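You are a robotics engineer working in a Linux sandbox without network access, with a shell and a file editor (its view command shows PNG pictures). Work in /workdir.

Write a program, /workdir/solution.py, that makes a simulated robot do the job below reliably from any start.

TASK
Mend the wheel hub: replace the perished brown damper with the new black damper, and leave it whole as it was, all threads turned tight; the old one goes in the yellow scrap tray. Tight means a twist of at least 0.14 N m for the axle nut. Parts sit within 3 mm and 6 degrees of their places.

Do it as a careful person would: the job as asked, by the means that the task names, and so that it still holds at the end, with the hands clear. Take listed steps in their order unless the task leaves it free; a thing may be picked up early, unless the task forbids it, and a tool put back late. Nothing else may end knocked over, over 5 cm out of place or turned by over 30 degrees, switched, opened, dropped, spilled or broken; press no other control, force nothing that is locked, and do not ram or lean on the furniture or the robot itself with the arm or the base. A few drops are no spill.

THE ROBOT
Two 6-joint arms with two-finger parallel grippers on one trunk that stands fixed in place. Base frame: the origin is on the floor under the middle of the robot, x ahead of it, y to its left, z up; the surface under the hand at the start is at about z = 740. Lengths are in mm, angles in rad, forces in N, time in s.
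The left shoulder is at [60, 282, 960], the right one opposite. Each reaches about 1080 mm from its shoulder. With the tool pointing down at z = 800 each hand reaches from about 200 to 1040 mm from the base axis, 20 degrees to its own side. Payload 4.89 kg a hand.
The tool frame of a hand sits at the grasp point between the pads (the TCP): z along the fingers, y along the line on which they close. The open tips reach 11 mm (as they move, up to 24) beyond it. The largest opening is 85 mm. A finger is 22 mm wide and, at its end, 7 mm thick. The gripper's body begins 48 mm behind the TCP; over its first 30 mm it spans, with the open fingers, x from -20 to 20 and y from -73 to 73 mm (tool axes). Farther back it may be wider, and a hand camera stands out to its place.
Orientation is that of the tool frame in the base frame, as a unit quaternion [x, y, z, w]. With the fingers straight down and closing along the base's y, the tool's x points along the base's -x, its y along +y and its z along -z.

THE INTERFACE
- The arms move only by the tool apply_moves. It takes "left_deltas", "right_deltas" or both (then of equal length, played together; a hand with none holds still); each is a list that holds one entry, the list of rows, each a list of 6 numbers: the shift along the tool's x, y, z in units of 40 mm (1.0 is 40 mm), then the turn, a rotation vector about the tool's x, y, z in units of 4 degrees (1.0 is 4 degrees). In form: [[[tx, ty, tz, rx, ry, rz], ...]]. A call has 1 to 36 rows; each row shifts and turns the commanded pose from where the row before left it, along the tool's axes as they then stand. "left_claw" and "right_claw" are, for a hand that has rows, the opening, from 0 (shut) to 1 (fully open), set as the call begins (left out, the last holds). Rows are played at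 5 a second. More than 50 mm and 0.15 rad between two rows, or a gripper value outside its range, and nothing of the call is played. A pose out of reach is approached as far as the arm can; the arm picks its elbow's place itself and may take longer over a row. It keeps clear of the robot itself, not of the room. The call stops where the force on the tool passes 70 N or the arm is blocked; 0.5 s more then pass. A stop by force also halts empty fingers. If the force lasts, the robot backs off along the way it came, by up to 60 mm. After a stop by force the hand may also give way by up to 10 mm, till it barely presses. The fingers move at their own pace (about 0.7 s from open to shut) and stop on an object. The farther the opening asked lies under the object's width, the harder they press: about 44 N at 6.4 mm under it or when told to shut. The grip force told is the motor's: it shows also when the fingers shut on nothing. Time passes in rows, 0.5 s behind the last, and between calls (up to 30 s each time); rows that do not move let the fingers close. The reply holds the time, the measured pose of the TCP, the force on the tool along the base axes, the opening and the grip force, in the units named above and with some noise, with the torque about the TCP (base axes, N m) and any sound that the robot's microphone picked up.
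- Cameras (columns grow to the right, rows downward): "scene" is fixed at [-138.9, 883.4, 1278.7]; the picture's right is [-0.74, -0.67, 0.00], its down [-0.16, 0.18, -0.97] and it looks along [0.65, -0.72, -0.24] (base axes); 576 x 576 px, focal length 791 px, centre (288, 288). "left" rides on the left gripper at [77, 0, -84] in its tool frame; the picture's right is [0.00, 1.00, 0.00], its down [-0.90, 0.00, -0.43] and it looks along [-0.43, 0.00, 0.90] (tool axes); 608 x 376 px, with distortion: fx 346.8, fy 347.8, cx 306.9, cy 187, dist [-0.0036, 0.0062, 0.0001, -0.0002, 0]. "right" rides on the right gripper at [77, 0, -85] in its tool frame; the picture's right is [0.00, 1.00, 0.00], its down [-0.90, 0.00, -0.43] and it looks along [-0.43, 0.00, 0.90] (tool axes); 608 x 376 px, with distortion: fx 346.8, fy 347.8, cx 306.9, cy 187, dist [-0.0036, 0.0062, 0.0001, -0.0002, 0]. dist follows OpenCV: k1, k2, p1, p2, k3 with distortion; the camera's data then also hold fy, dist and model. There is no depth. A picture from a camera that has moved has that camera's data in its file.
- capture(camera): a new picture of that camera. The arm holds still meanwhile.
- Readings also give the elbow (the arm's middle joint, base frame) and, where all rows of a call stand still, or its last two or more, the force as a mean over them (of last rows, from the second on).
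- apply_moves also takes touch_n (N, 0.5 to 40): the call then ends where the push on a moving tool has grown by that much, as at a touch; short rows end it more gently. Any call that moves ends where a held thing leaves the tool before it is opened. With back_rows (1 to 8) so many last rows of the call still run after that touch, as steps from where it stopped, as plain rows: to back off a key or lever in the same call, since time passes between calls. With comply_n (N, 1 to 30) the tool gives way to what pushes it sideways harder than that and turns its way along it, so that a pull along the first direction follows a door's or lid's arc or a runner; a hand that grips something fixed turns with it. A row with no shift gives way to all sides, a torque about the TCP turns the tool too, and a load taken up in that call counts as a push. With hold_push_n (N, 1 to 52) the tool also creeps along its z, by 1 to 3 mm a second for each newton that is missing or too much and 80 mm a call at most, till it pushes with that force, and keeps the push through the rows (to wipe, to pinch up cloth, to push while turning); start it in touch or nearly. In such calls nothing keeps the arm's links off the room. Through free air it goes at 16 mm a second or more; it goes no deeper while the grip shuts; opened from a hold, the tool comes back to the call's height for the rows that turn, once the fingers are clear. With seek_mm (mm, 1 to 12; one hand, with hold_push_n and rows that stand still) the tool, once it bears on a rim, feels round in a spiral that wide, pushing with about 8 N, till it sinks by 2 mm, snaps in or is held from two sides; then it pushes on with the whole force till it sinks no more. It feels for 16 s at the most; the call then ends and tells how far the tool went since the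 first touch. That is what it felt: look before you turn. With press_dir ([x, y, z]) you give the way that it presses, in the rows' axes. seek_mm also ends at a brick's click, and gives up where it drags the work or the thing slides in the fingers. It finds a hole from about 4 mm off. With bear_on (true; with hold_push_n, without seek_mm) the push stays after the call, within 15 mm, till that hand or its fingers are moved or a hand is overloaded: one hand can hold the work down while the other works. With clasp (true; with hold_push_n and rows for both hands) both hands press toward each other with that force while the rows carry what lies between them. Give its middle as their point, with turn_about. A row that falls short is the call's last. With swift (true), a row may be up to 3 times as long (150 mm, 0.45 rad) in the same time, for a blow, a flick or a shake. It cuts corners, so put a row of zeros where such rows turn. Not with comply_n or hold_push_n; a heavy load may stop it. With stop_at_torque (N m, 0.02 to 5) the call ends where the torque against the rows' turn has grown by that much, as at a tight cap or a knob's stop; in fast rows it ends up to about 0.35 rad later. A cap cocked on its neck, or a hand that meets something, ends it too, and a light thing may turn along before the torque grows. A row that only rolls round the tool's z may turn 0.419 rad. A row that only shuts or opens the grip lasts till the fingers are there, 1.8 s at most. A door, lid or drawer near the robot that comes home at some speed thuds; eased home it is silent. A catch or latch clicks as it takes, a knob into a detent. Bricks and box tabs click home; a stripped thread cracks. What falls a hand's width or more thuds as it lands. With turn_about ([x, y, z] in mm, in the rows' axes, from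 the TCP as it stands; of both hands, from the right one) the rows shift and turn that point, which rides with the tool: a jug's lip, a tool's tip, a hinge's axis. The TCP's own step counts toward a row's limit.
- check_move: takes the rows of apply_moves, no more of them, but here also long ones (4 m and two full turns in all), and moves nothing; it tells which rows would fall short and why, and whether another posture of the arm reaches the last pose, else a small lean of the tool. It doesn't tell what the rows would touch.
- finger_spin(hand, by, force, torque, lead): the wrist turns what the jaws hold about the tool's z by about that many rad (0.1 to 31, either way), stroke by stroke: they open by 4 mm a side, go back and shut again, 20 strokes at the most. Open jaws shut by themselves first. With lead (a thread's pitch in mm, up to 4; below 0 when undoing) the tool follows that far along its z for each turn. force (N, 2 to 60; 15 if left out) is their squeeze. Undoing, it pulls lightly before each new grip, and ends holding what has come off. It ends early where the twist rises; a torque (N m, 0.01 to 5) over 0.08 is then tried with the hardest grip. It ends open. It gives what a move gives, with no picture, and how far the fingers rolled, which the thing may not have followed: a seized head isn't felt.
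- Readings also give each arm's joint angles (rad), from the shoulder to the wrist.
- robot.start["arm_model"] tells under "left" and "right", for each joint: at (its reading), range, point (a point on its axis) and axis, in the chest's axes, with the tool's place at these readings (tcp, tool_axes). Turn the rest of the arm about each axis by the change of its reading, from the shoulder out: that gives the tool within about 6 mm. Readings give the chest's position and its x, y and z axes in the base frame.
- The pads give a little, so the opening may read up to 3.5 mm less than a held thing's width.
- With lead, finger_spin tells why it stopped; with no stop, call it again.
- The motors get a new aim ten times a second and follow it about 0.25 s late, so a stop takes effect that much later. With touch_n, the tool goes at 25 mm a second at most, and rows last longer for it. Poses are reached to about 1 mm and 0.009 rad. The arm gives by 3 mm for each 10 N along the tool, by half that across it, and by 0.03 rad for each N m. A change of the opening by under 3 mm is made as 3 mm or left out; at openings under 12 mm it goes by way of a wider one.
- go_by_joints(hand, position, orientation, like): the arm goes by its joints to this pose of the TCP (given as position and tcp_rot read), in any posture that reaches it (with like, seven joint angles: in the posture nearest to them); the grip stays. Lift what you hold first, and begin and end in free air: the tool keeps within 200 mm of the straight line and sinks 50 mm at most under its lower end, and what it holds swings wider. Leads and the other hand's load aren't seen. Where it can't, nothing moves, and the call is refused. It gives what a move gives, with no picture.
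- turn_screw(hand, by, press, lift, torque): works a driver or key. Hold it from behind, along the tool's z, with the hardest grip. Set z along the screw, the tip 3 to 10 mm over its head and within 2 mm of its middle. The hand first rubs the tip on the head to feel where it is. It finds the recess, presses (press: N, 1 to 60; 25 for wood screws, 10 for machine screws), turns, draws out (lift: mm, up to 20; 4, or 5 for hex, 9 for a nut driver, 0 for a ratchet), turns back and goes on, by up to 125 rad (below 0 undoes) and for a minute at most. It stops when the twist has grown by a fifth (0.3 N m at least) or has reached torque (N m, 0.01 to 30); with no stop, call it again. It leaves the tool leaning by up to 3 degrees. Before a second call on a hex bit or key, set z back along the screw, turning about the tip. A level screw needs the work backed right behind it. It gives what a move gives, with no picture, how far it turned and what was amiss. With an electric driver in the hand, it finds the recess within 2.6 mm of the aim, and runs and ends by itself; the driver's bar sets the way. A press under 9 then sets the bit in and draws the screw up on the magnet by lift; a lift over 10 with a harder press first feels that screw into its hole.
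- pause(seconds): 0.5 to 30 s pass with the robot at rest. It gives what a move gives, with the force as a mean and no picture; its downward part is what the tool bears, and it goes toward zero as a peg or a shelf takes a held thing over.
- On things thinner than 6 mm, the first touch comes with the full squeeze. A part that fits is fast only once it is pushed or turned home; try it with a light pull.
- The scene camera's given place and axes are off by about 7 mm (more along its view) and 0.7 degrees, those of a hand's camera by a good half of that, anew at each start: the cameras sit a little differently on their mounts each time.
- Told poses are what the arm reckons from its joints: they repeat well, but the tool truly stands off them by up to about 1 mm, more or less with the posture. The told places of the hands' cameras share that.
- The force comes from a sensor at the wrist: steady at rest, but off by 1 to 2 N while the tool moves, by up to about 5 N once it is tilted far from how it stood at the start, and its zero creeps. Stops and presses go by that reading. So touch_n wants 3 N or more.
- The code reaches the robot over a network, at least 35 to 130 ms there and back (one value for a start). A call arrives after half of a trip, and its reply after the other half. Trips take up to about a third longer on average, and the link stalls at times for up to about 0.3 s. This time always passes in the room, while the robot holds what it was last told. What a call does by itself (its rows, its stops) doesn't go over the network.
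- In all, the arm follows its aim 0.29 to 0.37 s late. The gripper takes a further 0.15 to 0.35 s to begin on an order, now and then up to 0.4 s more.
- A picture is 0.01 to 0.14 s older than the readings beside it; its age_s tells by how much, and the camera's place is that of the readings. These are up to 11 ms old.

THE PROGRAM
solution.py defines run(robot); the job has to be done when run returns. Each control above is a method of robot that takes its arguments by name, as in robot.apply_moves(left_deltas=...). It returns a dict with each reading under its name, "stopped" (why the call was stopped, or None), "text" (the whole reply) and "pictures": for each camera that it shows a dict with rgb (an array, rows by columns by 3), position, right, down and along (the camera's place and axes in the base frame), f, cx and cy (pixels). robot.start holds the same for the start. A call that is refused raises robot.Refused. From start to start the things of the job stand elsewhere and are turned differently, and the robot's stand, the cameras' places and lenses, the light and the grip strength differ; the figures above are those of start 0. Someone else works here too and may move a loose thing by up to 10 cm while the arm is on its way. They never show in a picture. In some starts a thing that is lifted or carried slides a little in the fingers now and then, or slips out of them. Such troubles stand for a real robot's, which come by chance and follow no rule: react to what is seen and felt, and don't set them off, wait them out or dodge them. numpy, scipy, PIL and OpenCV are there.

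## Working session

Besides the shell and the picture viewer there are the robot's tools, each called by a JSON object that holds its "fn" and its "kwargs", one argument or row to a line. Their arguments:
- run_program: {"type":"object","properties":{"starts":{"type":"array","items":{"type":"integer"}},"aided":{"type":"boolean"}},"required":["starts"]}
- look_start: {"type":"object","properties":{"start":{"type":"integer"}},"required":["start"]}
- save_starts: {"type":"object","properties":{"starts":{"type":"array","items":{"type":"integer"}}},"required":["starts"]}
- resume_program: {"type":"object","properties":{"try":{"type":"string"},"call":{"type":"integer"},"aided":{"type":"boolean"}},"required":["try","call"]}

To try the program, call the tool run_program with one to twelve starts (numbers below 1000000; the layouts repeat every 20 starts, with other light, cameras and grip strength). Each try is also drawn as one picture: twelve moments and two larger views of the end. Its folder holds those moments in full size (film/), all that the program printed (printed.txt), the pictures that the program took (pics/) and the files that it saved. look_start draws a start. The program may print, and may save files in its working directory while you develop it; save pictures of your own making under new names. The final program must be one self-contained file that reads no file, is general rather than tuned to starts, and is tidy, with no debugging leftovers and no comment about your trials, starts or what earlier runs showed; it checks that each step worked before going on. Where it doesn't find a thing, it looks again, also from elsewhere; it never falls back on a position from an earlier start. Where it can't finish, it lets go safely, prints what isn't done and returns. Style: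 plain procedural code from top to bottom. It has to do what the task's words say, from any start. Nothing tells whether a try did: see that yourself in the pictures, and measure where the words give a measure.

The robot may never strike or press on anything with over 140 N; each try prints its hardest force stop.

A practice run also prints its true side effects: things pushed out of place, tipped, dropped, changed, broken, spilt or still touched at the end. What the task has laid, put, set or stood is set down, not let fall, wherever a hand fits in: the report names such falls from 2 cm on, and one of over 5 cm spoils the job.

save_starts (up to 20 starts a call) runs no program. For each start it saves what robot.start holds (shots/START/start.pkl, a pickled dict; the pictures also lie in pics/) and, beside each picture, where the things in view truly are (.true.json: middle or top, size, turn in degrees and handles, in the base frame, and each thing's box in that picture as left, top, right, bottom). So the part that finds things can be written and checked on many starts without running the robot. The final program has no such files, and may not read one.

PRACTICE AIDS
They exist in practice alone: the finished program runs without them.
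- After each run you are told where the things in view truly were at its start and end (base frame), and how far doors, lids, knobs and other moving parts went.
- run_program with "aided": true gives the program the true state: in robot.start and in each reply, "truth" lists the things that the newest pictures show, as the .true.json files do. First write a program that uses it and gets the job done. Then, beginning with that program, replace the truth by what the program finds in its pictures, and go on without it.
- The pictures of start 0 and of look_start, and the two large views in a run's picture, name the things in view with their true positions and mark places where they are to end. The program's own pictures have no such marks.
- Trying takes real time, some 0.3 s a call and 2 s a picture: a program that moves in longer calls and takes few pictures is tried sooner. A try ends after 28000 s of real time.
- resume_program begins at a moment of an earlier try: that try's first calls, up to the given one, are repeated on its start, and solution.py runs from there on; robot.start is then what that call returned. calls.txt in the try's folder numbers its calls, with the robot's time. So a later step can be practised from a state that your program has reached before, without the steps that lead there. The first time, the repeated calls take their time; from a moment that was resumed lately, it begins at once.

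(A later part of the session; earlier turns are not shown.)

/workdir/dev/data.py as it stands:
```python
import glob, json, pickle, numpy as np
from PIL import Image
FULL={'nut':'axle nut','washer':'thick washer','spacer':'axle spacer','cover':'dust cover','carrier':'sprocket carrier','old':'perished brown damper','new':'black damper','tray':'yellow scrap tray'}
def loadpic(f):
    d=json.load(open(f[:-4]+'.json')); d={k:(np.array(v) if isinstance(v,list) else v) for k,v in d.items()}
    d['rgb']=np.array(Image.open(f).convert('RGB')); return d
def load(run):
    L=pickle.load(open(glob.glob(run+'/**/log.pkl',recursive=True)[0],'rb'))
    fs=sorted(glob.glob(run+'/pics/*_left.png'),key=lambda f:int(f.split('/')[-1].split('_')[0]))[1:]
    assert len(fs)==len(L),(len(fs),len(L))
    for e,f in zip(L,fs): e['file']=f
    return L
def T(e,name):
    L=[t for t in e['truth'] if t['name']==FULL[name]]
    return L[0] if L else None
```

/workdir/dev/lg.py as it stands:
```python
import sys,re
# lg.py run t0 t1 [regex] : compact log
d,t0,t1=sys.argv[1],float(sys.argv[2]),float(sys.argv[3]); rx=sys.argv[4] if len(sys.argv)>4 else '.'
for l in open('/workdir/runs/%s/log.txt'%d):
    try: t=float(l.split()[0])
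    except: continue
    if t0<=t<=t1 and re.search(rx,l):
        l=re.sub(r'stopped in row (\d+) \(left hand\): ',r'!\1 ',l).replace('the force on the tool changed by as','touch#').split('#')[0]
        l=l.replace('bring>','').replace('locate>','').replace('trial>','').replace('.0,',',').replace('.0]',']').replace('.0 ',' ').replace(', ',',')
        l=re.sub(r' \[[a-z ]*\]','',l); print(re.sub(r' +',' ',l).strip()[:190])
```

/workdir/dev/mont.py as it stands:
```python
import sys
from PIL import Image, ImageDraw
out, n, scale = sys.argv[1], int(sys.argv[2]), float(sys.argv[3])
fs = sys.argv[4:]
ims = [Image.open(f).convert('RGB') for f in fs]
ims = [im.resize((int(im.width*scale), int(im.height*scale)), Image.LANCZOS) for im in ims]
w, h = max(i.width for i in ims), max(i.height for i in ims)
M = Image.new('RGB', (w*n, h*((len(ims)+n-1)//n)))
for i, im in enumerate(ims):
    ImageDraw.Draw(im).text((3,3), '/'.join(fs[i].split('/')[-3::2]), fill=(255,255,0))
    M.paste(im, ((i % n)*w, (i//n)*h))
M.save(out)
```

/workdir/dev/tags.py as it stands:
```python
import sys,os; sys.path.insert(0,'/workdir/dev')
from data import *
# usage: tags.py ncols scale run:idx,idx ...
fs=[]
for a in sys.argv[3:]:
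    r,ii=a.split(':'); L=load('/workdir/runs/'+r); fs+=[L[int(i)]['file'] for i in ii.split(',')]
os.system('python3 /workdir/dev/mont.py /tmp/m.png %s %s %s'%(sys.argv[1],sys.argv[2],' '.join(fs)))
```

{"fn": "run_program", "kwargs": {
  "starts": [28,34,35,36,37,38,39,40,41,42,43,45],
  "aided": true
}}

```text
start 28: the program ran to its end; ended at 894 s after 576 calls; force stops 0; side effects: none; picture: runs/018_start28/film.png
truly, at the start (base frame, mm): black damper middle [307.0, -97.0, 753.0], turned 128.0 degrees; sprocket carrier middle [437.0, 205.0, 836.0], turned -90.0 degrees; dust cover middle [437.0, 205.0, 867.0], turned -90.0 degrees; axle spacer middle [437.0, 205.0, 882.0], turned -90.0 degrees; thick washer middle [437.0, 205.0, 893.0], turned -90.0 degrees; axle nut middle [437.0, 205.0, 900.0], turned -90.0 degrees; hub scrap top [436.0, 1.0, 744.0], turned -10.0 degrees; leaflet middle [662.0, 325.0, 873.0], turned -91.0 degrees; yellow scrap tray middle [436.0, 1.0, 757.0], turned -10.0 degrees
truly, at the end (base frame, mm): sprocket carrier middle [436.0, 205.0, 836.0], turned -90.0 degrees; dust cover middle [437.0, 205.0, 867.0], turned -31.0 degrees; axle spacer middle [428.0, 645.0, 750.0], turned 120.0 degrees; thick washer middle [459.0, 369.0, 742.0], turned -133.0 degrees; axle nut middle [390.0, 369.0, 745.0], turned 30.0 degrees; green roller middle [452.0, -370.0, 758.0], turned -90.0 degrees; green roller middle [387.0, -370.0, 758.0], turned -90.0 degrees; green roller middle [322.0, -370.0, 758.0], turned -90.0 degrees; green roller middle [452.0, -300.0, 758.0], turned -90.0 degrees; roller board middle [387.0, -335.0, 746.0], turned -90.0 degrees; green roller middle [387.0, -300.0, 758.0], turned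 -90.0 degrees; green roller middle [322.0, -300.0, 758.0], turned -90.0 degrees; leaflet middle [686.0, -535.0, 873.0], turned -90.0 degrees; ramp plate middle [449.0, -735.0, 764.0], turned -65.0 degrees; slide board middle [387.0, -735.0, 748.0], turned -90.0 degrees
Stopped: the spacer does not get to the hub. Not done: fit the spacer, fit the washer, fit the nut, tighten the nut.
t 893.6 22 search new damper; 28 search tray; 197 SLIP spacer [  0.   0. 212.] T[437.0, 205.0] z873.0 y-88 t0; 199 search spacer; 418 SLIP spacer [-10.  47. 213.] T[451.0, 605.0] z738.0 y116 t89; 419 search spacer; 438 search spacer; 469 search spacer; 530 search spacer; 617 search spacer; 799 search spacer; 822 search spacer; 846 search spacer; 870 search spacer

start 34: the program ran to its end; ended at 560 s after 346 calls; force stops 0; side effects: none; picture: runs/018_start34/film.png
truly, at the start (base frame, mm): black damper middle [596.0, -85.0, 753.0], turned -164.0 degrees; black damper middle [699.0, 55.0, 815.0], turned -180.0 degrees; sprocket carrier middle [737.0, 55.0, 836.0], turned -90.0 degrees; dust cover middle [737.0, 55.0, 867.0], turned -90.0 degrees; axle spacer middle [737.0, 55.0, 882.0], turned -90.0 degrees; thick washer middle [737.0, 55.0, 893.0], turned -90.0 degrees; axle nut middle [737.0, 55.0, 900.0], turned -90.0 degrees; perished brown damper middle [737.0, 17.0, 815.0], turned -90.0 degrees; hub scrap top [777.0, -195.0, 744.0], turned -90.0 degrees; ribbed board middle [597.0, 255.0, 748.0], turned -90.0 degrees
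truly, at the end (base frame, mm): black damper middle [737.0, 17.0, 815.0], turned -90.0 degrees; black damper middle [699.0, 55.0, 815.0], turned 180.0 degrees; sprocket carrier middle [737.0, 55.0, 836.0], turned -90.0 degrees; dust cover middle [736.0, 55.0, 867.0], turned -31.0 degrees; axle spacer middle [737.0, 55.0, 882.0], turned -91.0 degrees; thick washer middle [737.0, 56.0, 893.0], turned -90.0 degrees; axle nut middle [737.0, 55.0, 900.0], turned 60.0 degrees; perished brown damper middle [776.0, -196.0, 757.0], turned 173.0 degrees; hub scrap top [777.0, -195.0, 744.0], turned -90.0 degrees; leaflet middle [939.0, 216.0, 873.0], turned -90.0 degrees; ribbed board middle [597.0, 255.0, 748.0], turned -90.0 degrees; yellow scrap tray middle [777.0, -195.0, 757.0], turned -90.0 degrees
The hub is mended and its nut is tight.
t 560.2 20 search new damper; 26 search tray; twist 0.26

start 35: the program ran to its end; ended at 742 s after 493 calls; force stops 2, the hardest at 70 N; side effects: none; picture: runs/018_start35/film.png
truly, at the start (base frame, mm): black damper middle [460.0, 45.0, 753.0], turned 94.0 degrees; sprocket carrier middle [587.0, 205.0, 836.0], turned -90.0 degrees; dust cover middle [587.0, 205.0, 867.0], turned -90.0 degrees; axle spacer middle [587.0, 205.0, 882.0], turned -90.0 degrees; thick washer middle [587.0, 205.0, 893.0], turned -90.0 degrees; axle nut middle [587.0, 205.0, 900.0], turned -90.0 degrees; hub scrap top [627.0, -45.0, 744.0], turned -90.0 degrees; ribbed board middle [447.0, 405.0, 748.0], turned -90.0 degrees
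truly, at the end (base frame, mm): sprocket carrier middle [586.0, 205.0, 836.0], turned -90.0 degrees; dust cover middle [588.0, 205.0, 867.0], turned -31.0 degrees; axle spacer middle [587.0, 205.0, 882.0], turned -91.0 degrees; thick washer middle [414.0, 248.0, 742.0], turned -20.0 degrees; axle nut middle [542.0, 370.0, 745.0], turned 150.0 degrees; perished brown damper middle [626.0, -46.0, 757.0], turned 180.0 degrees; hub scrap top [627.0, -45.0, 744.0], turned -90.0 degrees; ribbed board middle [447.0, 405.0, 748.0], turned -90.0 degrees
Stopped: the washer does not get to the hub. Not done: fit the washer, fit the nut, tighten the nut.
t 741.7 20 search new damper; 26 search tray; 294 search new damper; 461 SLIP washer [ 20. 165.  27.] T[608.0, 373.0] z740.0 y-90 t0; 552 SLIP washer [ -4. 167.  27.] T[580.0, 379.0] z740.0 y-92 t0; 660 SLIP washer [-172.   30.   27.] T[421.0, 241.0] z740.0 y-7 t0; 677 SLIP washer [-166.   35.   27.] T[419.0, 241.0] z740.0 y-7 t0; 736 SLIP washer [-169.   38.   27.] T[414.0, 248.0] z740.0 y-20 t0

start 36: the program ran to its end; ended at 571 s after 349 calls; force stops 0; side effects: none; picture: runs/018_start36/film.png
truly, at the start (base frame, mm): black damper middle [554.0, 46.0, 753.0], turned -37.0 degrees; sprocket carrier middle [737.0, 55.0, 836.0], turned -90.0 degrees; dust cover middle [737.0, 55.0, 867.0], turned -90.0 degrees; axle spacer middle [737.0, 55.0, 882.0], turned -90.0 degrees; thick washer middle [737.0, 55.0, 893.0], turned -90.0 degrees; axle nut middle [737.0, 55.0, 900.0], turned -90.0 degrees; hub scrap top [777.0, -195.0, 744.0], turned -90.0 degrees; ribbed board middle [597.0, 255.0, 748.0], turned -90.0 degrees; green roller middle [622.0, -450.0, 758.0], turned -90.0 degrees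; green roller middle [687.0, -450.0, 758.0], turned -90.0 degrees
truly, at the end (base frame, mm): sprocket carrier middle [737.0, 55.0, 836.0], turned -90.0 degrees; dust cover middle [737.0, 54.0, 867.0], turned -91.0 degrees; axle spacer middle [737.0, 55.0, 882.0], turned -90.0 degrees; thick washer middle [738.0, 55.0, 893.0], turned -90.0 degrees; axle nut middle [737.0, 55.0, 900.0], turned 12.0 degrees; perished brown damper middle [777.0, -195.0, 757.0], turned 175.0 degrees; hub scrap top [777.0, -195.0, 744.0], turned -90.0 degrees; leaflet middle [963.0, 202.0, 873.0], turned -85.0 degrees; yellow scrap tray middle [777.0, -195.0, 757.0], turned -90.0 degrees
The hub is mended and its nut is tight.
t 570.8 19 search new damper; 26 search tray; twist 0.23

start 37: the program ran to its end; ended at 553 s after 351 calls; force stops 0; side effects: none; picture: runs/018_start37/film.png
truly, at the start (base frame, mm): black damper middle [495.0, 110.0, 753.0], turned -118.0 degrees; sprocket carrier middle [487.0, 305.0, 836.0], turned -90.0 degrees; dust cover middle [487.0, 305.0, 867.0], turned -90.0 degrees; axle spacer middle [487.0, 305.0, 882.0], turned -90.0 degrees; thick washer middle [487.0, 305.0, 893.0], turned -90.0 degrees; axle nut middle [487.0, 305.0, 900.0], turned -90.0 degrees; hub scrap top [324.0, 211.0, 744.0], turned 9.0 degrees; leaflet middle [694.0, 435.0, 873.0], turned -90.0 degrees; yellow scrap tray middle [324.0, 211.0, 757.0], turned 9.0 degrees; green roller middle [502.0, -200.0, 758.0], turned -90.0 degrees; green roller middle [437.0, -200.0, 758.0], turned -90.0 degrees; ribbed board middle [347.0, 505.0, 748.0], turned -90.0 degrees; green roller middle [372.0, -200.0, 758.0], turned -90.0 degrees
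truly, at the end (base frame, mm): sprocket carrier middle [488.0, 305.0, 836.0], turned -90.0 degrees; dust cover middle [487.0, 305.0, 867.0], turned -30.0 degrees; axle spacer middle [487.0, 305.0, 882.0], turned -90.0 degrees; thick washer middle [488.0, 305.0, 893.0], turned -83.0 degrees; axle nut middle [487.0, 305.0, 900.0], turned 178.0 degrees; perished brown damper middle [324.0, 214.0, 757.0], turned 98.0 degrees; hub scrap top [324.0, 211.0, 744.0], turned 8.0 degrees; leaflet middle [694.0, 435.0, 873.0], turned -90.0 degrees; yellow scrap tray middle [324.0, 211.0, 757.0], turned 8.0 degrees; ribbed board middle [347.0, 505.0, 748.0], turned -90.0 degrees; white slide middle [352.0, -585.0, 757.0], turned 0.0 degrees; ramp plate middle [499.0, -635.0, 764.0], turned -65.0 degrees; white slide middle [352.0, -635.0, 757.0], turned 0.0 degrees
The hub is mended and its nut is tight.
t 553.4 21 search new damper; 27 search tray; twist 0.27

start 38: the program ran to its end; ended at 627 s after 386 calls; force stops 0; side effects: none; picture: runs/018_start38/film.png
truly, at the start (base frame, mm): black damper middle [608.0, -118.0, 753.0], turned -157.0 degrees; sprocket carrier middle [787.0, 105.0, 836.0], turned -90.0 degrees; dust cover middle [787.0, 105.0, 867.0], turned -90.0 degrees; axle spacer middle [787.0, 105.0, 882.0], turned -90.0 degrees; thick washer middle [787.0, 105.0, 893.0], turned -90.0 degrees; axle nut middle [787.0, 105.0, 900.0], turned -90.0 degrees; hub scrap top [827.0, -145.0, 744.0], turned -90.0 degrees; ribbed board middle [647.0, 305.0, 748.0], turned -90.0 degrees
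truly, at the end (base frame, mm): sprocket carrier middle [787.0, 106.0, 836.0], turned -90.0 degrees; dust cover middle [787.0, 105.0, 867.0], turned -30.0 degrees; axle spacer middle [788.0, 105.0, 882.0], turned -83.0 degrees; thick washer middle [787.0, 105.0, 893.0], turned -144.0 degrees; axle nut middle [787.0, 105.0, 900.0], turned 56.0 degrees; perished brown damper middle [824.0, -146.0, 757.0], turned 174.0 degrees; hub scrap top [827.0, -145.0, 744.0], turned -90.0 degrees; leaflet middle [997.0, 176.0, 873.0], turned -87.0 degrees; ribbed board middle [647.0, 305.0, 748.0], turned -90.0 degrees; yellow scrap tray middle [827.0, -145.0, 757.0], turned -90.0 degrees
The hub is mended and its nut is tight.
t 626.9 21 search new damper; 28 search tray; 240 SLIP carrier [ -0.  -0. 228.] T[787.0, 105.0] z811.0 y-90 t0; 242 search carrier; 265 SLIP carrier [ -0.  -0. 234.] T[787.0, 105.0] z811.0 y-90 t0; 267 search carrier; twist 0.25

start 39: the program ran to its end; ended at 622 s after 389 calls; force stops 1, the hardest at 70 N; side effects: none; picture: runs/018_start39/film.png
truly, at the start (base frame, mm): black damper middle [501.0, 68.0, 753.0], turned -163.0 degrees; sprocket carrier middle [637.0, 55.0, 836.0], turned -90.0 degrees; dust cover middle [637.0, 55.0, 867.0], turned -90.0 degrees; axle spacer middle [637.0, 55.0, 882.0], turned -90.0 degrees; thick washer middle [637.0, 55.0, 893.0], turned -90.0 degrees; axle nut middle [637.0, 55.0, 900.0], turned -90.0 degrees; hub scrap top [548.0, -228.0, 744.0], turned 78.0 degrees; yellow scrap tray middle [548.0, -228.0, 757.0], turned 78.0 degrees; ribbed board middle [497.0, 255.0, 748.0], turned -90.0 degrees; green roller middle [587.0, -450.0, 758.0], turned -90.0 degrees; green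 roller middle [652.0, -450.0, 758.0], turned -90.0 degrees; green roller middle [522.0, -450.0, 758.0], turned -90.0 degrees; leaflet middle [848.0, 116.0, 873.0], turned -88.0 degrees
truly, at the end (base frame, mm): sprocket carrier middle [637.0, 55.0, 836.0], turned -90.0 degrees; dust cover middle [637.0, 55.0, 867.0], turned -90.0 degrees; axle spacer middle [637.0, 56.0, 882.0], turned -94.0 degrees; thick washer middle [638.0, 55.0, 893.0], turned -64.0 degrees; axle nut middle [637.0, 55.0, 900.0], turned 10.0 degrees; perished brown damper middle [546.0, -231.0, 757.0], turned 169.0 degrees; hub scrap top [548.0, -228.0, 744.0], turned 78.0 degrees; leaflet middle [848.0, 116.0, 873.0], turned -88.0 degrees; ribbed board middle [497.0, 255.0, 748.0], turned -90.0 degrees; yellow scrap tray middle [548.0, -228.0, 757.0], turned 78.0 degrees; green roller middle [522.0, -520.0, 758.0], turned -90.0 degrees; green roller middle [522.0, -450.0, 758.0], turned -90.0 degrees; green roller middle [587.0, -520.0, 758.0], turned -90.0 degrees
The hub is mended and its nut is tight.
t 621.6 20 search new damper; 27 search tray; 438 SLIP washer [ 19. 161.  28.] T[661.0, 220.0] z740.0 y-62 t0; twist 0.24

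start 40: the program ran to its end; ended at 567 s after 346 calls; force stops 0; side effects: none; picture: runs/018_start40/film.png
truly, at the start (base frame, mm): black damper middle [596.0, -42.0, 753.0], turned 70.0 degrees; black damper middle [737.0, 93.0, 815.0], turned 90.0 degrees; black damper middle [699.0, 55.0, 815.0], turned -180.0 degrees; sprocket carrier middle [737.0, 55.0, 836.0], turned -90.0 degrees; dust cover middle [737.0, 55.0, 867.0], turned -90.0 degrees; axle spacer middle [737.0, 55.0, 882.0], turned -90.0 degrees; thick washer middle [737.0, 55.0, 893.0], turned -90.0 degrees; axle nut middle [737.0, 55.0, 900.0], turned -90.0 degrees; hub scrap top [698.0, -185.0, 744.0], turned -19.0 degrees; ribbed board middle [597.0, 255.0, 748.0], turned -90.0 degrees
truly, at the end (base frame, mm): black damper middle [737.0, 93.0, 815.0], turned 90.0 degrees; black damper middle [699.0, 55.0, 815.0], turned 180.0 degrees; sprocket carrier middle [737.0, 56.0, 836.0], turned -90.0 degrees; dust cover middle [736.0, 55.0, 867.0], turned -32.0 degrees; axle spacer middle [736.0, 55.0, 882.0], turned -89.0 degrees; thick washer middle [737.0, 55.0, 893.0], turned -90.0 degrees; axle nut middle [737.0, 55.0, 900.0], turned 95.0 degrees; perished brown damper middle [696.0, -185.0, 757.0], turned -109.0 degrees; hub scrap top [698.0, -185.0, 744.0], turned -19.0 degrees; leaflet middle [954.0, 77.0, 873.0], turned -93.0 degrees; yellow scrap tray middle [698.0, -185.0, 757.0], turned -19.0 degrees; ribbed board middle [597.0, 255.0, 748.0], turned -90.0 degrees
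The hub is mended and its nut is tight.
t 566.8 19 search new damper; 25 search tray; 134 SLIP nut [-38. 138. 212.] T[703.0, 178.0] z740.0 y64 t0; 135 search nut; 381 feel_home spacer; twist 0.24

start 41: the program ran to its end; ended at 577 s after 342 calls; force stops 0; side effects: none; picture: runs/018_start41/film.png
truly, at the start (base frame, mm): black damper middle [309.0, 96.0, 753.0], turned 145.0 degrees; sprocket carrier middle [487.0, 205.0, 836.0], turned -90.0 degrees; dust cover middle [487.0, 205.0, 867.0], turned -90.0 degrees; axle spacer middle [487.0, 205.0, 882.0], turned -90.0 degrees; thick washer middle [487.0, 205.0, 893.0], turned -90.0 degrees; axle nut middle [487.0, 205.0, 900.0], turned -90.0 degrees; hub scrap top [515.0, 25.0, 744.0], turned -176.0 degrees; leaflet middle [722.0, 276.0, 873.0], turned -89.0 degrees; yellow scrap tray middle [515.0, 25.0, 757.0], turned -176.0 degrees; ribbed board middle [347.0, 405.0, 748.0], turned -90.0 degrees
truly, at the end (base frame, mm): sprocket carrier middle [487.0, 205.0, 836.0], turned -90.0 degrees; dust cover middle [487.0, 205.0, 867.0], turned -30.0 degrees; axle spacer middle [487.0, 205.0, 882.0], turned -90.0 degrees; thick washer middle [487.0, 205.0, 893.0], turned -89.0 degrees; axle nut middle [487.0, 205.0, 900.0], turned 58.0 degrees; perished brown damper middle [517.0, 26.0, 757.0], turned 97.0 degrees; hub scrap top [515.0, 25.0, 744.0], turned -176.0 degrees; leaflet middle [722.0, 276.0, 873.0], turned -89.0 degrees; yellow scrap tray middle [515.0, 25.0, 757.0], turned -176.0 degrees; ribbed board middle [347.0, 405.0, 748.0], turned -90.0 degrees; green roller middle [437.0, -370.0, 758.0], turned -90.0 degrees
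The hub is mended and its nut is tight.
t 577.4 23 search new damper; 31 search tray; twist 0.24

start 42: the program ran to its end; ended at 573 s after 350 calls; force stops 0; side effects: none; picture: runs/018_start42/film.png
truly, at the start (base frame, mm): black damper middle [287.0, 210.0, 753.0], turned 114.0 degrees; sprocket carrier middle [437.0, 305.0, 836.0], turned -90.0 degrees; dust cover middle [437.0, 305.0, 867.0], turned -90.0 degrees; axle spacer middle [437.0, 305.0, 882.0], turned -90.0 degrees; thick washer middle [437.0, 305.0, 893.0], turned -90.0 degrees; axle nut middle [437.0, 305.0, 900.0], turned -90.0 degrees; hub scrap top [459.0, 136.0, 744.0], turned -92.0 degrees; ribbed board middle [297.0, 505.0, 748.0], turned -90.0 degrees; leaflet middle [671.0, 336.0, 873.0], turned -90.0 degrees
truly, at the end (base frame, mm): sprocket carrier middle [437.0, 306.0, 836.0], turned -90.0 degrees; dust cover middle [437.0, 305.0, 867.0], turned -90.0 degrees; axle spacer middle [437.0, 305.0, 882.0], turned -91.0 degrees; thick washer middle [437.0, 305.0, 893.0], turned -90.0 degrees; axle nut middle [437.0, 305.0, 900.0], turned 132.0 degrees; perished brown damper middle [459.0, 135.0, 757.0], turned 178.0 degrees; hub scrap top [459.0, 136.0, 744.0], turned -92.0 degrees; leaflet middle [671.0, 336.0, 873.0], turned -90.0 degrees; yellow scrap tray middle [459.0, 136.0, 757.0], turned -92.0 degrees; ribbed board middle [297.0, 505.0, 748.0], turned -90.0 degrees; ramp plate middle [449.0, -635.0, 764.0], turned -65.0 degrees; leaflet middle [686.0, -435.0, 873.0], turned -90.0 degrees
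The hub is mended and its nut is tight.
t 572.9 23 search new damper; 29 search tray; twist 0.28

start 43: the program ran to its end; ended at 586 s after 349 calls; force stops 0; side effects: none; picture: runs/018_start43/film.png
truly, at the start (base frame, mm): black damper middle [373.0, 115.0, 753.0], turned 30.0 degrees; sprocket carrier middle [537.0, 255.0, 836.0], turned -90.0 degrees; dust cover middle [537.0, 255.0, 867.0], turned -90.0 degrees; axle spacer middle [537.0, 255.0, 882.0], turned -90.0 degrees; thick washer middle [537.0, 255.0, 893.0], turned -90.0 degrees; axle nut middle [537.0, 255.0, 900.0], turned -90.0 degrees; hub scrap top [577.0, 5.0, 744.0], turned -90.0 degrees; leaflet middle [757.0, 370.0, 873.0], turned -91.0 degrees; ribbed board middle [397.0, 455.0, 748.0], turned -90.0 degrees; yellow scrap tray middle [577.0, 5.0, 757.0], turned -90.0 degrees; green roller middle [487.0, -250.0, 758.0], turned -90.0 degrees
truly, at the end (base frame, mm): sprocket carrier middle [537.0, 254.0, 836.0], turned -90.0 degrees; dust cover middle [537.0, 255.0, 867.0], turned -30.0 degrees; axle spacer middle [537.0, 254.0, 882.0], turned -90.0 degrees; thick washer middle [537.0, 255.0, 893.0], turned -91.0 degrees; axle nut middle [537.0, 255.0, 900.0], turned 134.0 degrees; perished brown damper middle [581.0, 4.0, 757.0], turned 179.0 degrees; hub scrap top [577.0, 5.0, 744.0], turned -90.0 degrees; leaflet middle [757.0, 370.0, 873.0], turned -91.0 degrees; ribbed board middle [397.0, 455.0, 748.0], turned -90.0 degrees; yellow scrap tray middle [577.0, 5.0, 757.0], turned -90.0 degrees; white slide middle [402.0, -635.0, 757.0], turned 0.0 degrees
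The hub is mended and its nut is tight.
t 585.6 22 search new damper; 28 search tray; twist 0.27

start 45: the program ran to its end; ended at 606 s after 368 calls; force stops 0; side effects: none; picture: runs/018_start45/film.png
truly, at the start (base frame, mm): black damper middle [611.0, -160.0, 753.0], turned 63.0 degrees; sprocket carrier middle [687.0, 105.0, 836.0], turned -90.0 degrees; dust cover middle [687.0, 105.0, 867.0], turned -90.0 degrees; axle spacer middle [687.0, 105.0, 882.0], turned -90.0 degrees; thick washer middle [687.0, 105.0, 893.0], turned -90.0 degrees; axle nut middle [687.0, 105.0, 900.0], turned -90.0 degrees; hub scrap top [606.0, -54.0, 744.0], turned 1.0 degrees; ribbed board middle [547.0, 305.0, 748.0], turned -90.0 degrees
truly, at the end (base frame, mm): sprocket carrier middle [687.0, 106.0, 836.0], turned -90.0 degrees; dust cover middle [688.0, 105.0, 867.0], turned -90.0 degrees; axle spacer middle [687.0, 105.0, 882.0], turned -90.0 degrees; thick washer middle [687.0, 105.0, 893.0], turned -90.0 degrees; axle nut middle [687.0, 105.0, 900.0], turned 14.0 degrees; perished brown damper middle [605.0, -54.0, 757.0], turned 91.0 degrees; hub scrap top [606.0, -54.0, 744.0], turned 1.0 degrees; leaflet middle [928.0, 217.0, 873.0], turned -88.0 degrees; yellow scrap tray middle [606.0, -54.0, 757.0], turned 1.0 degrees; ribbed board middle [547.0, 305.0, 748.0], turned -90.0 degrees; green roller middle [572.0, -470.0, 758.0], turned -90.0 degrees
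The hub is mended and its nut is tight.
t 606.4 21 search new damper; 27 search tray; twist 0.26
```

```bash
cd /workdir; f(){ echo "== $1"; python3 dev/lg.py $1 $2 $3 "$4" | sed 's/ Mz[-0-9.]*//; s/stops so far: .,the hardest at 70 N;*//' | cut -c1-170; }; f 018_start35 452 742 'take>aim|take>grip|stopped|let_go>grip'; f 018_start39 430 470 'take>aim|take>grip|stopped'; grep -h 'take>grip \[washer\].* 7[0-9][0-9]\.' runs/01[238]_*/log.txt | grep -v 'z891' | sed 's/.*\[washer\]//; s/Mz.*//' | awk '{printf "%s | ", $0} NR%2==0{print ""}'
```

```text
== 018_start35
459.4 take>aim>move p[605.8 371.1 764.4] y0 w42 g0 F[-0.2,-0.3,1] T[607,370] z740 y-90 t0
460.9 take>grip p[605.5 370.7 766.9] y0 w0 g26 F[-0.5,0,1.8] T[608,373] z740 y-90 t0 !1 the held thing left the tool; the commanded pose is now the measured one
462.4 take>grip p[605.4 370.7 766.9] y0 w42 g0 F[-0.4,-0.1,0.5] T[608,371] z740 y-90 t0
472.1 take>aim>move p[605.7 371.6 764. ] y-45 w42 g0 F[-0.4,0.1,0.9] T[608,371] z740 y-90 t0
473 take>aim>move p[606.5 371. 764.3] y-45 w42 g0 F[-0.6,0.1,1] T[608,371] z740 y-90 t0
475.1 take>grip p[607. 371. 767.1] y-45 w0 g25 F[-2.7,-0.8,8.2] T[609,371] z740 y-86 t0
477 take>grip p[606.9 371.1 767.1] y-45 w42 g0 F[-0.5,0.1,0.7] T[608,370] z740 y-86 t0
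490.5 take>aim>move p[605.4 369.7 764.7] y45 w42 g0 F[-0.2,0.1,0.6] T[608,370] z740 y-86 t0
492.3 take>grip p[605.5 369.7 767.1] y45 w0 g26 F[-3.1,-0.2,9.5] T[607,370] z740 y-87 t0
494.4 take>grip p[605.7 369.2 766.5] y45 w42.5 g0 F[-0.4,0,0.7] T[606,373] z740 y-87 t0
509.2 take>aim>move p[604.1 373.7 764.1] y-90 w42.5 g0 F[-0.1,-0.1,0.9] T[606,373] z740 y-87 t0
510.9 take>grip p[604.3 373.5 766.9] y-90 w0 g27 F[-1,-0.9,8.2] T[599,373] z740 y-92 t0
512.8 take>grip p[604.6 373.5 766.4] y-90 w42.5 g0 F[0.2,0,0.8] T[596,373] z740 y-92 t0
528.9 take>aim>move p[594.6 373.8 764.3] y90 w42.5 g0 F[-0.3,-0.2,1.3] T[596,373] z740 y-92 t0
530.7 take>grip p[594.6 373.8 767. ] y90 w0 g25 F[-1.7,-0.2,7.4] T[588,373] z740 y-91 t0
532.6 take>grip p[594.7 373.8 767.3] y90 w42 g0 F[-0.2,-0.5,0.9] T[584,373] z740 y-91 t0
549.7 take>aim>move p[582.1 373.4 764. ] y-135 w42 g0 F[0,0,1.4] T[584,373] z740 y-91 t0
551.5 take>grip p[582.3 373.1 767. ] y-135 w0 g29 F[-0.5,0,2.4] T[580,379] z740 y-92 t0 !1 the held thing left the tool; the commanded pose is now the measured one
553.2 take>grip p[582.1 373.1 767. ] y-135 w41.5 g0 F[-0.4,0.2,1] T[580,379] z740 y-92 t0
571.5 take>aim>move p[578.1 379.5 764.1] y150 w41.5 g0 F[0,-0.2,1.3] T[580,379] z740 y-92 t0
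573.1 take>grip p[578.7 379.4 767. ] y150 w0 g25 F[-2.1,-0.2,9.6] T[580,377] z740 y-96 t0
575.1 take>grip p[578.6 379.1 766.6] y150 w42 g0 F[-0.6,-0.1,1] T[581,379] z740 y-96 t0
599.4 take>aim>move p[574.8 379.3 766.4] y0 w42.5 g0 F[-0.2,0,1.6] T[581,379] z740 y-96 t0
601.4 take>grip p[574.3 379.6 768.8] y0 w0 g29 F[-1.7,0.6,9] T[585,376] z740 y-93 t0
603.5 take>grip p[574.2 379.6 768.7] y0 w42.5 g0 F[0,0.2,1.6] T[585,380] z740 y-93 t0
618.3 take>aim>move p[589.8 380.2 765.4] y0 w42.5 g0 F[-0.3,0.3,0.9] T[585,380] z740 y-93 t0
619.8 take>grip p[589.8 380. 765.5] y0 w29.5 g35 F[-0.3,0.1,0.9] T[585,380] z740 y-94 t0
632.4 put_down>lower>shift p[416.3 242.8 765.7] y90 w29.5 g35 F[0.7,-0.3,1.4] T[416,238] z740 y-4 t0 !18 touch
633.9 put_down>let_go>grip p[416.3 242.8 765.7] y90 w42 g0 F[0.1,-0.2,1.3] T[416,238] z740 y-4 t0
645.9 take>aim>move p[415.2 238.4 764.7] y-0 w42 g0 F[-0.1,0.2,1.3] T[416,238] z740 y-4 t0
647.3 take>grip p[415.2 238.1 767.2] y-0 w0 g25 F[-1.1,0.5,4.5] T[415,235] z740 y-1 t0  !1 the force on the tool passed its limit at 70 N (the read
648.9 take>grip p[415.2 238.1 767.2] y-0 w42 g0 F[-0.7,0.4,0.7] T[416,235] z740 y-1 t0 
658.7 take>aim>move p[414.5 235.9 764.3] y-45 w42 g0 F[-0.1,-0.1,1.2] T[416,235] z740 y-1 t0 
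660.3 take>grip p[414.2 235.9 767.2] y-45 w0 g28 F[-0.6,-0.1,1.6] T[421,241] z740 y-7 t0  !1 the held thing left the tool; the commanded pose is no
661.8 take>grip p[414. 235.9 767.2] y-45 w42 g0 F[-0.3,-0.1,0.4] T[421,240] z740 y-7 t0 
675.2 take>aim>move p[419.2 240.7 764.4] y45 w42 g0 F[-0.3,-0.1,1.4] T[421,240] z740 y-7 t0 
676.9 take>grip p[419.6 240.5 767. ] y45 w0 g25 F[-0.7,0.6,2] T[419,241] z740 y-7 t0  !1 the held thing left the tool; the commanded pose is now th
678.6 take>grip p[419.8 240.3 766.5] y45 w42.5 g0 F[-0.4,0.1,1] T[418,243] z740 y-7 t0 
693.2 take>aim>move p[416.4 244. 764.4] y-90 w42.5 g0 F[-0.3,-0.1,1.2] T[418,243] z740 y-7 t0 
694.9 take>grip p[415.8 243.6 767.1] y-90 w0 g27 F[-0.4,0.2,2.7] T[416,243] z740 y-9 t0  !1 the force on the tool passed its limit at 70 N (the rea
696.4 take>grip p[416.3 243.7 766.7] y-90 w42.5 g0 F[-0.2,0.3,1] T[413,243] z740 y-9 t0 
712.5 take>aim>move p[412. 243.5 763.6] y90 w42.5 g0 F[0.2,0.1,1.2] T[413,243] z740 y-9 t0 
714.1 take>grip p[411.3 243.4 767.2] y90 w0 g25 F[-3.3,0.2,10.8] T[417,243] z740 y-18 t0 
716.1 take>grip p[411.6 243.4 766.7] y90 w41.5 g0 F[-0.3,0.4,0.7] T[418,243] z740 y-18 t0 
732.9 take>aim>move p[416.9 243.9 764. ] y-135 w41.5 g0 F[-0.1,0,1.4] T[418,243] z740 y-18 t0 
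733.8 take>aim>move p[415.2 244.3 764.1] y-135 w41.5 g0 F[0.1,-0.1,1.3] T[418,243] z740 y-18 t0 
734.7 take>aim>move p[416.6 244.1 764.1] y-135 w41.5 g0 F[-0.2,0.4,1.1] T[418,243] z740 y-18 t0 
736.5 take>grip p[416.7 243.8 767.1] y-135 w0 g29 F[-0.4,0.1,2.4] T[414,248] z740 y-20 t0  !1 the held thing left the tool; the commanded pose is n
738 take>grip p[416.6 243.9 767.1] y-135 w42 g0 F[-0.2,0.4,0.8] T[414,248] z740 y-20 t0 
== 018_start39
434.2 take>aim>move p[657.3 215. 765.1] y-45 w42.1 g0 F[0.1,0.3,0.1] T[656,216] z740 y-63 t0 
435.1 take>aim>move p[656.7 215.3 764.1] y-45 w42.1 g0 F[0,0.5,0.2] T[656,216] z740 y-63 t0 
437.6 take>grip p[656.5 215.5 767.5] y-45 w0 g11 F[-0.2,0.3,1.6] T[661,220] z740 y-62 t0  !1 the held thing left the tool; the commanded pose is no
439.1 take>grip p[656.5 215.5 767.5] y-45 w42.1 g0 F[0.1,0.1,0.1] T[662,221] z740 y-62 t0 
452.5 take>aim>move p[661.9 220.2 764.5] y45 w42.1 g0 F[0.2,0,0.2] T[662,221] z740 y-62 t0 
454 take>grip p[661.9 220.1 764.7] y45 w28.4 g21 F[-0.1,-0.2,0.7] T[663,220] z740 y-63 t0 
463 put_in_hub>lower>shift p[637.1 54.8 916. ] y45 w28.4 g21 F[0.3,0.1,1] T[638,55] z891 y-63 t0  !11 touch
 p[504.9 473.2 767.2] y-0 w0.0 g24 F[-1.4, -1.2, 8.5]  |  p[504.8 473.1 767.1] y-0 w42.0 g0 F[0.9, 0.0, 0.0]  | 
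 p[506.5 471.6 767.3] y-45 w0.0 g26 F[-1.0, -0.8, 8.2]  |  p[506.6 471.6 767.1] y-45 w42.4 g0 F[0.7, -0.5, -0.2]  | 
 p[501.  467.6 767.4] y45 w0.0 g25 F[-0.1, -0.3, 9.3]  |  p[500.9 467.5 767.4] y45 w42.0 g0 F[0.6, -0.3, -0.1]  | 
 p[500.8 467.5 767.2] y-90 w0.0 g28 F[0.9, 0.4, 2.0]  |  p[500.4 467.8 766.5] y-90 w42.8 g0 F[0.6, 0.0, -0.3]  | 
 p[500.9 467.4 767.1] y120 w0.0 g26 F[-1.3, -1.5, 8.3]  |  p[501.1 467.4 766.6] y120 w42.4 g0 F[0.2, -0.5, -0.5]  | 
 p[499.8 466.3 764.1] y-135 w29.2 g35 F[0.5, -0.4, 0.1]  |  p[507.4 468.9 764.1] y0 w30.1 g40 F[0.1, -0.5, 0.7]  | 
 p[707.9 272.1 764.3] y0 w30.0 g25 F[0.7, -1.3, 0.9]  |  p[757.8 219.8 764.8] y0 w30.1 g20 F[0.1, 0.3, -0.4]  | 
 p[506.9 368.2 764.1] y-0 w30.0 g38 F[0.7, 0.2, 0.4]  |  p[456.  469.6 764.2] y0 w29.0 g37 F[-0.5, -0.6, -0.5]  | 
 p[554.7 421.8 763.9] y0 w30.0 g27 F[0.5, -0.7, 1.0]  |  p[705.5 269.3 764.3] y0 w29.9 g41 F[1.2, 0.1, -0.1]  | 
 p[655.6 218.5 764.4] y0 w29.6 g30 F[0.5, 0.8, 0.1]  |  p[658.8 321.3 764.2] y-0 w30.0 g40 F[-0.1, 0.6, 2.2]  | 
 p[806.5 170.3 764.5] y-0 w29.1 g43 F[0.1, 0.0, 0.5]  |  p[808.7 270.  764.9] y-0 w30.0 g24 F[-0.3, 0.1, 0.2]  | 
 p[557.1 472.7 764.3] y0 w30.0 g44 F[-0.5, -0.6, 1.5]  |  p[456.2 420.7 763.7] y-0 w30.0 g36 F[0.2, 0.0, 0.0]  | 
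 p[755.5 219.1 764.6] y0 w30.0 g29 F[0.1, 0.1, 1.3]  |  p[605.5 370.7 766.9] y0 w0.0 g26 F[-0.5, 0.0, 1.8]  | 
 p[605.4 370.7 766.9] y0 w42.0 g0 F[-0.4, -0.1, 0.5]  |  p[607.  371.  767.1] y-45 w0.0 g25 F[-2.7, -0.8, 8.2]  | 
 p[606.9 371.1 767.1] y-45 w42.0 g0 F[-0.5, 0.1, 0.7]  |  p[605.5 369.7 767.1] y45 w0.0 g26 F[-3.1, -0.2, 9.5]  | 
 p[605.7 369.2 766.5] y45 w42.5 g0 F[-0.4, 0.0, 0.7]  |  p[604.3 373.5 766.9] y-90 w0.0 g27 F[-1.0, -0.9, 8.2]  | 
 p[604.6 373.5 766.4] y-90 w42.5 g0 F[0.2, 0.0, 0.8]  |  p[594.6 373.8 767. ] y90 w0.0 g25 F[-1.7, -0.2, 7.4]  | 
 p[594.7 373.8 767.3] y90 w42.0 g0 F[-0.2, -0.5, 0.9]  |  p[582.3 373.1 767. ] y-135 w0.0 g29 F[-0.5, 0.0, 2.4]  | 
 p[582.1 373.1 767. ] y-135 w41.5 g0 F[-0.4, 0.2, 1.0]  |  p[578.7 379.4 767. ] y150 w0.0 g25 F[-2.1, -0.2, 9.6]  | 
 p[578.6 379.1 766.6] y150 w42.0 g0 F[-0.6, -0.1, 1.0]  |  p[574.3 379.6 768.8] y0 w0.0 g29 F[-1.7, 0.6, 9.0]  | 
 p[574.2 379.6 768.7] y0 w42.5 g0 F[0.0, 0.2, 1.6]  |  p[589.8 380.  765.5] y0 w29.5 g35 F[-0.3, 0.1, 0.9]  | 
 p[415.2 238.1 767.2] y-0 w0.0 g25 F[-1.1, 0.5, 4.5]  |  p[415.2 238.1 767.2] y-0 w42.0 g0 F[-0.7, 0.4, 0.7]  | 
 p[414.2 235.9 767.2] y-45 w0.0 g28 F[-0.6, -0.1, 1.6]  |  p[414.  235.9 767.2] y-45 w42.0 g0 F[-0.3, -0.1, 0.4]  | 
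 p[419.6 240.5 767. ] y45 w0.0 g25 F[-0.7, 0.6, 2.0]  |  p[419.8 240.3 766.5] y45 w42.5 g0 F[-0.4, 0.1, 1.0]  | 
 p[415.8 243.6 767.1] y-90 w0.0 g27 F[-0.4, 0.2, 2.7]  |  p[416.3 243.7 766.7] y-90 w42.5 g0 F[-0.2, 0.3, 1.0]  | 
 p[411.3 243.4 767.2] y90 w0.0 g25 F[-3.3, 0.2, 10.8]  |  p[411.6 243.4 766.7] y90 w41.5 g0 F[-0.3, 0.4, 0.7]  | 
 p[416.7 243.8 767.1] y-135 w0.0 g29 F[-0.4, 0.1, 2.4]  |  p[416.6 243.9 767.1] y-135 w42.0 g0 F[-0.2, 0.4, 0.8]  | 
 p[757.1 217.4 764.4] y-0 w29.9 g22 F[-0.8, 1.0, 0.9]  |  p[508.1 472.  764.2] y0 w29.9 g45 F[0.0, -0.6, 0.9]  | 
 p[804.4 271.  764.5] y0 w28.5 g21 F[-0.3, 0.3, 0.6]  |  p[656.9 219.  767.4] y0 w0.0 g17 F[0.3, -0.3, 0.5]  | 
 p[656.  219.3 767.5] y0 w42.1 g0 F[0.5, -0.1, -0.3]  |  p[656.5 215.5 767.5] y-45 w0.0 g11 F[-0.2, 0.3, 1.6]  | 
 p[656.5 215.5 767.5] y-45 w42.1 g0 F[0.1, 0.1, 0.1]  |  p[661.9 220.1 764.7] y45 w28.4 g21 F[-0.1, -0.2, 0.7]  | 
 p[756.4 221.1 764.2] y-0 w29.9 g40 F[-0.6, -0.1, 0.6]  |  p[507.1 370.8 763.9] y0 w30.0 g34 F[-0.1, -0.1, -0.3]  | 
 p[457.  468.  764.2] y0 w30.0 g34 F[0.1, 1.3, 0.1]  |  p[557.3 418.1 764.1] y0 w29.9 g39 F[0.2, 0.6, 0.1]  | 
 p[706.2 269.3 764.5] y0 w30.1 g34 F[0.4, -0.6, 0.5]  | 
```

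```bash
cd /workdir; f(){ echo "== $1"; python3 dev/lg.py $1 $2 $3 "$4" | sed 's/ Mz[-0-9.]*//; s/stops so far: .,the hardest at 70 N;*//' | cut -c1-150; }; f 018_start28 418 660 'take>aim|take>grip|stopped|let_go>grip|PIC.*look_cl|reach|touch' | head -60; grep -h 'take>grip \[washer\].* 9[0-9][0-9]\.' runs/01[2-8]_*/log.txt | grep -o ' w[0-9.]* ' | tr -d '\n'
```

```text
== 018_start28
428.9 PIC 50 look_closely spacer
437.6 PIC 52 look_closely spacer
449 PIC 55 look_closely spacer
459.8 take>aim>move p[434.6 267.4 868.5] y67 w34.6 g0 F[-0.1,0.4,0.7] T[428,645] z736 y120 t90
461.4 take>grip p[434.5 267.3 868.6] y67 w0 g24 F[0.1,0.6,0.7] T[428,645] z736 y120 t90
462.8 take>grip p[434.5 267.3 868.5] y67 w33.8 g0 F[-0.2,0.7,0.9] T[428,645] z736 y120 t90
468.9 PIC 56 look_closely spacer
483.5 PIC 59 look_closely spacer
494.9 PIC 62 look_closely spacer
505.8 take>aim>move p[443.5 287.1 867.4] y64 w34.6 g0 F[1.2,0.2,1] T[428,645] z736 y120 t90
506.8 take>aim>move p[442.5 287. 867.3] y64 w34.6 g0 F[0.9,0.4,0.9] T[428,645] z736 y120 t90
508.1 take>grip p[442.5 287.1 867.3] y64 w0 g24 F[1.2,0.1,1] T[428,645] z736 y120 t90
509.7 take>grip p[442.5 287.1 867.3] y64 w33.8 g0 F[1.1,0.1,0.9] T[428,645] z736 y120 t90
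511.9 PIC 63 look_closely spacer
522.9 take>aim>move p[431.7 274.4 866.6] y-66 w33.8 g0 F[-1,2.4,2] T[428,645] z736 y120 t90
523.9 take>aim>move p[431.9 273. 867.8] y-66 w33.8 g0 F[-1.1,2,2.2] T[428,645] z736 y120 t90
524.8 take>aim>move p[431.7 273.9 866.7] y-66 w33.8 g0 F[-1.2,2.4,2.4] T[428,645] z736 y120 t90
526.4 take>grip p[431.7 274. 866.8] y-66 w0 g27 F[-1.2,2.2,2.1] T[428,645] z736 y120 t90
528 take>grip p[431.7 274. 866.8] y-66 w33.8 g0 F[-1.3,2.3,2.2] T[428,645] z736 y120 t90
530.2 PIC 64 look_closely spacer
544.8 PIC 67 look_closely spacer
554.7 PIC 69 look_closely spacer
561.4 PIC 71 look_closely spacer
571.7 PIC 74 look_closely spacer
581.7 take>aim>move p[442.3 286. 868.3] y-115 w34.6 g0 F[1,-0.2,1.2] T[428,645] z736 y120 t90
583.2 take>grip p[442.3 286.1 868.2] y-115 w0 g26 F[1,-0.2,1.3] T[428,645] z736 y120 t90
584.8 take>grip p[442.3 286.1 868.2] y-115 w33.8 g0 F[1.2,-0.1,1.2] T[428,645] z736 y120 t90
595.3 PIC 75 look_closely spacer
607.9 take>aim>move p[422.8 297.7 878.3] y-65 w33.8 g0 F[1.1,-0.3,0.6] T[428,645] z736 y120 t90
609.2 take>grip p[422.9 297.6 878.3] y-66 w0 g27 F[1.4,-0.5,0.9] T[428,645] z736 y120 t90
610.8 take>grip p[422.9 297.7 878.3] y-66 w33.8 g0 F[1.4,-0.6,1.1] T[428,645] z736 y120 t90
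617.4 PIC 76 look_closely spacer
629.4 PIC 79 look_closely spacer
639.7 PIC 81 look_closely spacer
 w19.2  w41.5  w29.5  w30.1  w19.2  w41.5  w18.5  w42.5  w30.0  w30.1  w30.0  w30.1  w30.0  w29.9  w30.0  w30.0  w30.0  w11.7  w42.1  w29.1  w30.0  w30.0  w30.0  w30.0  w30.0  w30.0  w30.0  w30.0  w30.0  w30.0  w19.4  w41.4  w29.6  w30.0  w30.0  w29.9  w29.9  w11.5  w42.4  w29.1  w19.1  w42.1  w11.2  w42.1  w29.9  w29.9  w30.0  w30.0  w29.9  w30.1 
```

```bash
cd /workdir; python3 dev/lg.py 018_start28 418 515 'sightings|seen_at| match|PIC' | sed 's/T\[.*//' | cut -c1-100 | paste -sd'|' | cut -c1-3000; python3 dev/tags.py 2 1 018_start28:48,53,55,57
```

```text
422.6 PIC 48 search>overview spacer|422.6 sightings spacer [[437,258,849]] (1.4s)|425.4 PIC 49 search>overview spacer|425.4 seen_at spacer 0.28 [437.2 260.2 840.5] y0.6 t0 |428.9 PIC 50 look_closely spacer|428.9 seen_at spacer 0.33 [439.3 265.7 851.3] y65 t90 |428.9 match spacer 0.40 [435.1 267.7 851. ] y77.6 t90.1 |428.9 seen_at nut 0.26 [433.6 276.8 840.5] y8.8 t0 |433.3 PIC 51 free_spot>overview spacer|437.6 PIC 52 look_closely spacer|437.6 seen_at spacer 0.24 [438. 264.3 840.5] y-0 t0 |437.6 match spacer 0.29 [444.1 265.2 843.3] y0.7 t17.7 |437.6 seen_at nut 0.34 [438.5 261.2 840.5] y34.2 t0 |442.8 PIC 53 search>overview spacer|442.8 sightings spacer [[436,256,849],[409,197,851],[577,524,751]] (1.3s)|445.4 PIC 54 search>overview spacer|445.4 seen_at spacer 0.29 [436.9 260.1 840.5] y0.3 t0 |449 PIC 55 look_closely spacer|449 seen_at spacer 0.31 [442.6 265.1 851.3] y70.6 t90 |449 match spacer 0.38 [436.1 267.4 851.4] y91.4 t90.1 |449 seen_at nut 0.27 [433.8 276.9 840.5] y9.9 t0 |468.9 PIC 56 look_closely spacer|468.9 seen_at spacer 0.23 [438. 264.6 840.5] y-0.1 t0 |468.9 match spacer 0.29 [443.9 263.8 839.9] y0.7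 t18.5 |468.9 seen_at nut 0.31 [438.5 261.3 840.5] y33 t0 |474.1 PIC 57 search>overview spacer|474.1 sightings spacer [[577,524,751],[437,204,882],[437,256,849]] (1.3s)|477.9 PIC 58 search>overview spacer|477.9 seen_at spacer 0.24 [575.1 517.9 750.8] y79.2 t90 |483.5 PIC 59 look_closely spacer|483.5 seen_at spacer 0.09 [565.9 520.6 750.8] y69 t90 |483.5 seen_at nut 0.13 [572.5 524.9 740. ] y9.5 t0 |489.5 PIC 60 search>overview spacer|489.5 seen_at spacer 0.22 [443.3 203.6 873. ] y0.2 t0 |491.3 PIC 61 search>overview spacer|491.3 seen_at spacer 0.28 [437.1 261.1 840.5] y0.3 t0 |494.9 PIC 62 look_closely spacer|494.9 seen_at spacer 0.35 [439.2 266.3 851.3] y64.5 t90 |494.9 match spacer 0.41 [435. 268.2 851. ] y76.7 t90.1 |494.9 seen_at nut 0.26 [433.7 277.2 840.5] y10.3 t0 |511.9 PIC 63 look_closely spacer|511.9 seen_at spacer 0.26 [430.6 276.9 851.3] y119.5 t90 |511.9 match spacer 0.36 [429.5 276. 852. ] y90.4 t96.5 |511.9 seen_at nut 0.04 [423.8 288. 748. ] y50.5 t0 
```

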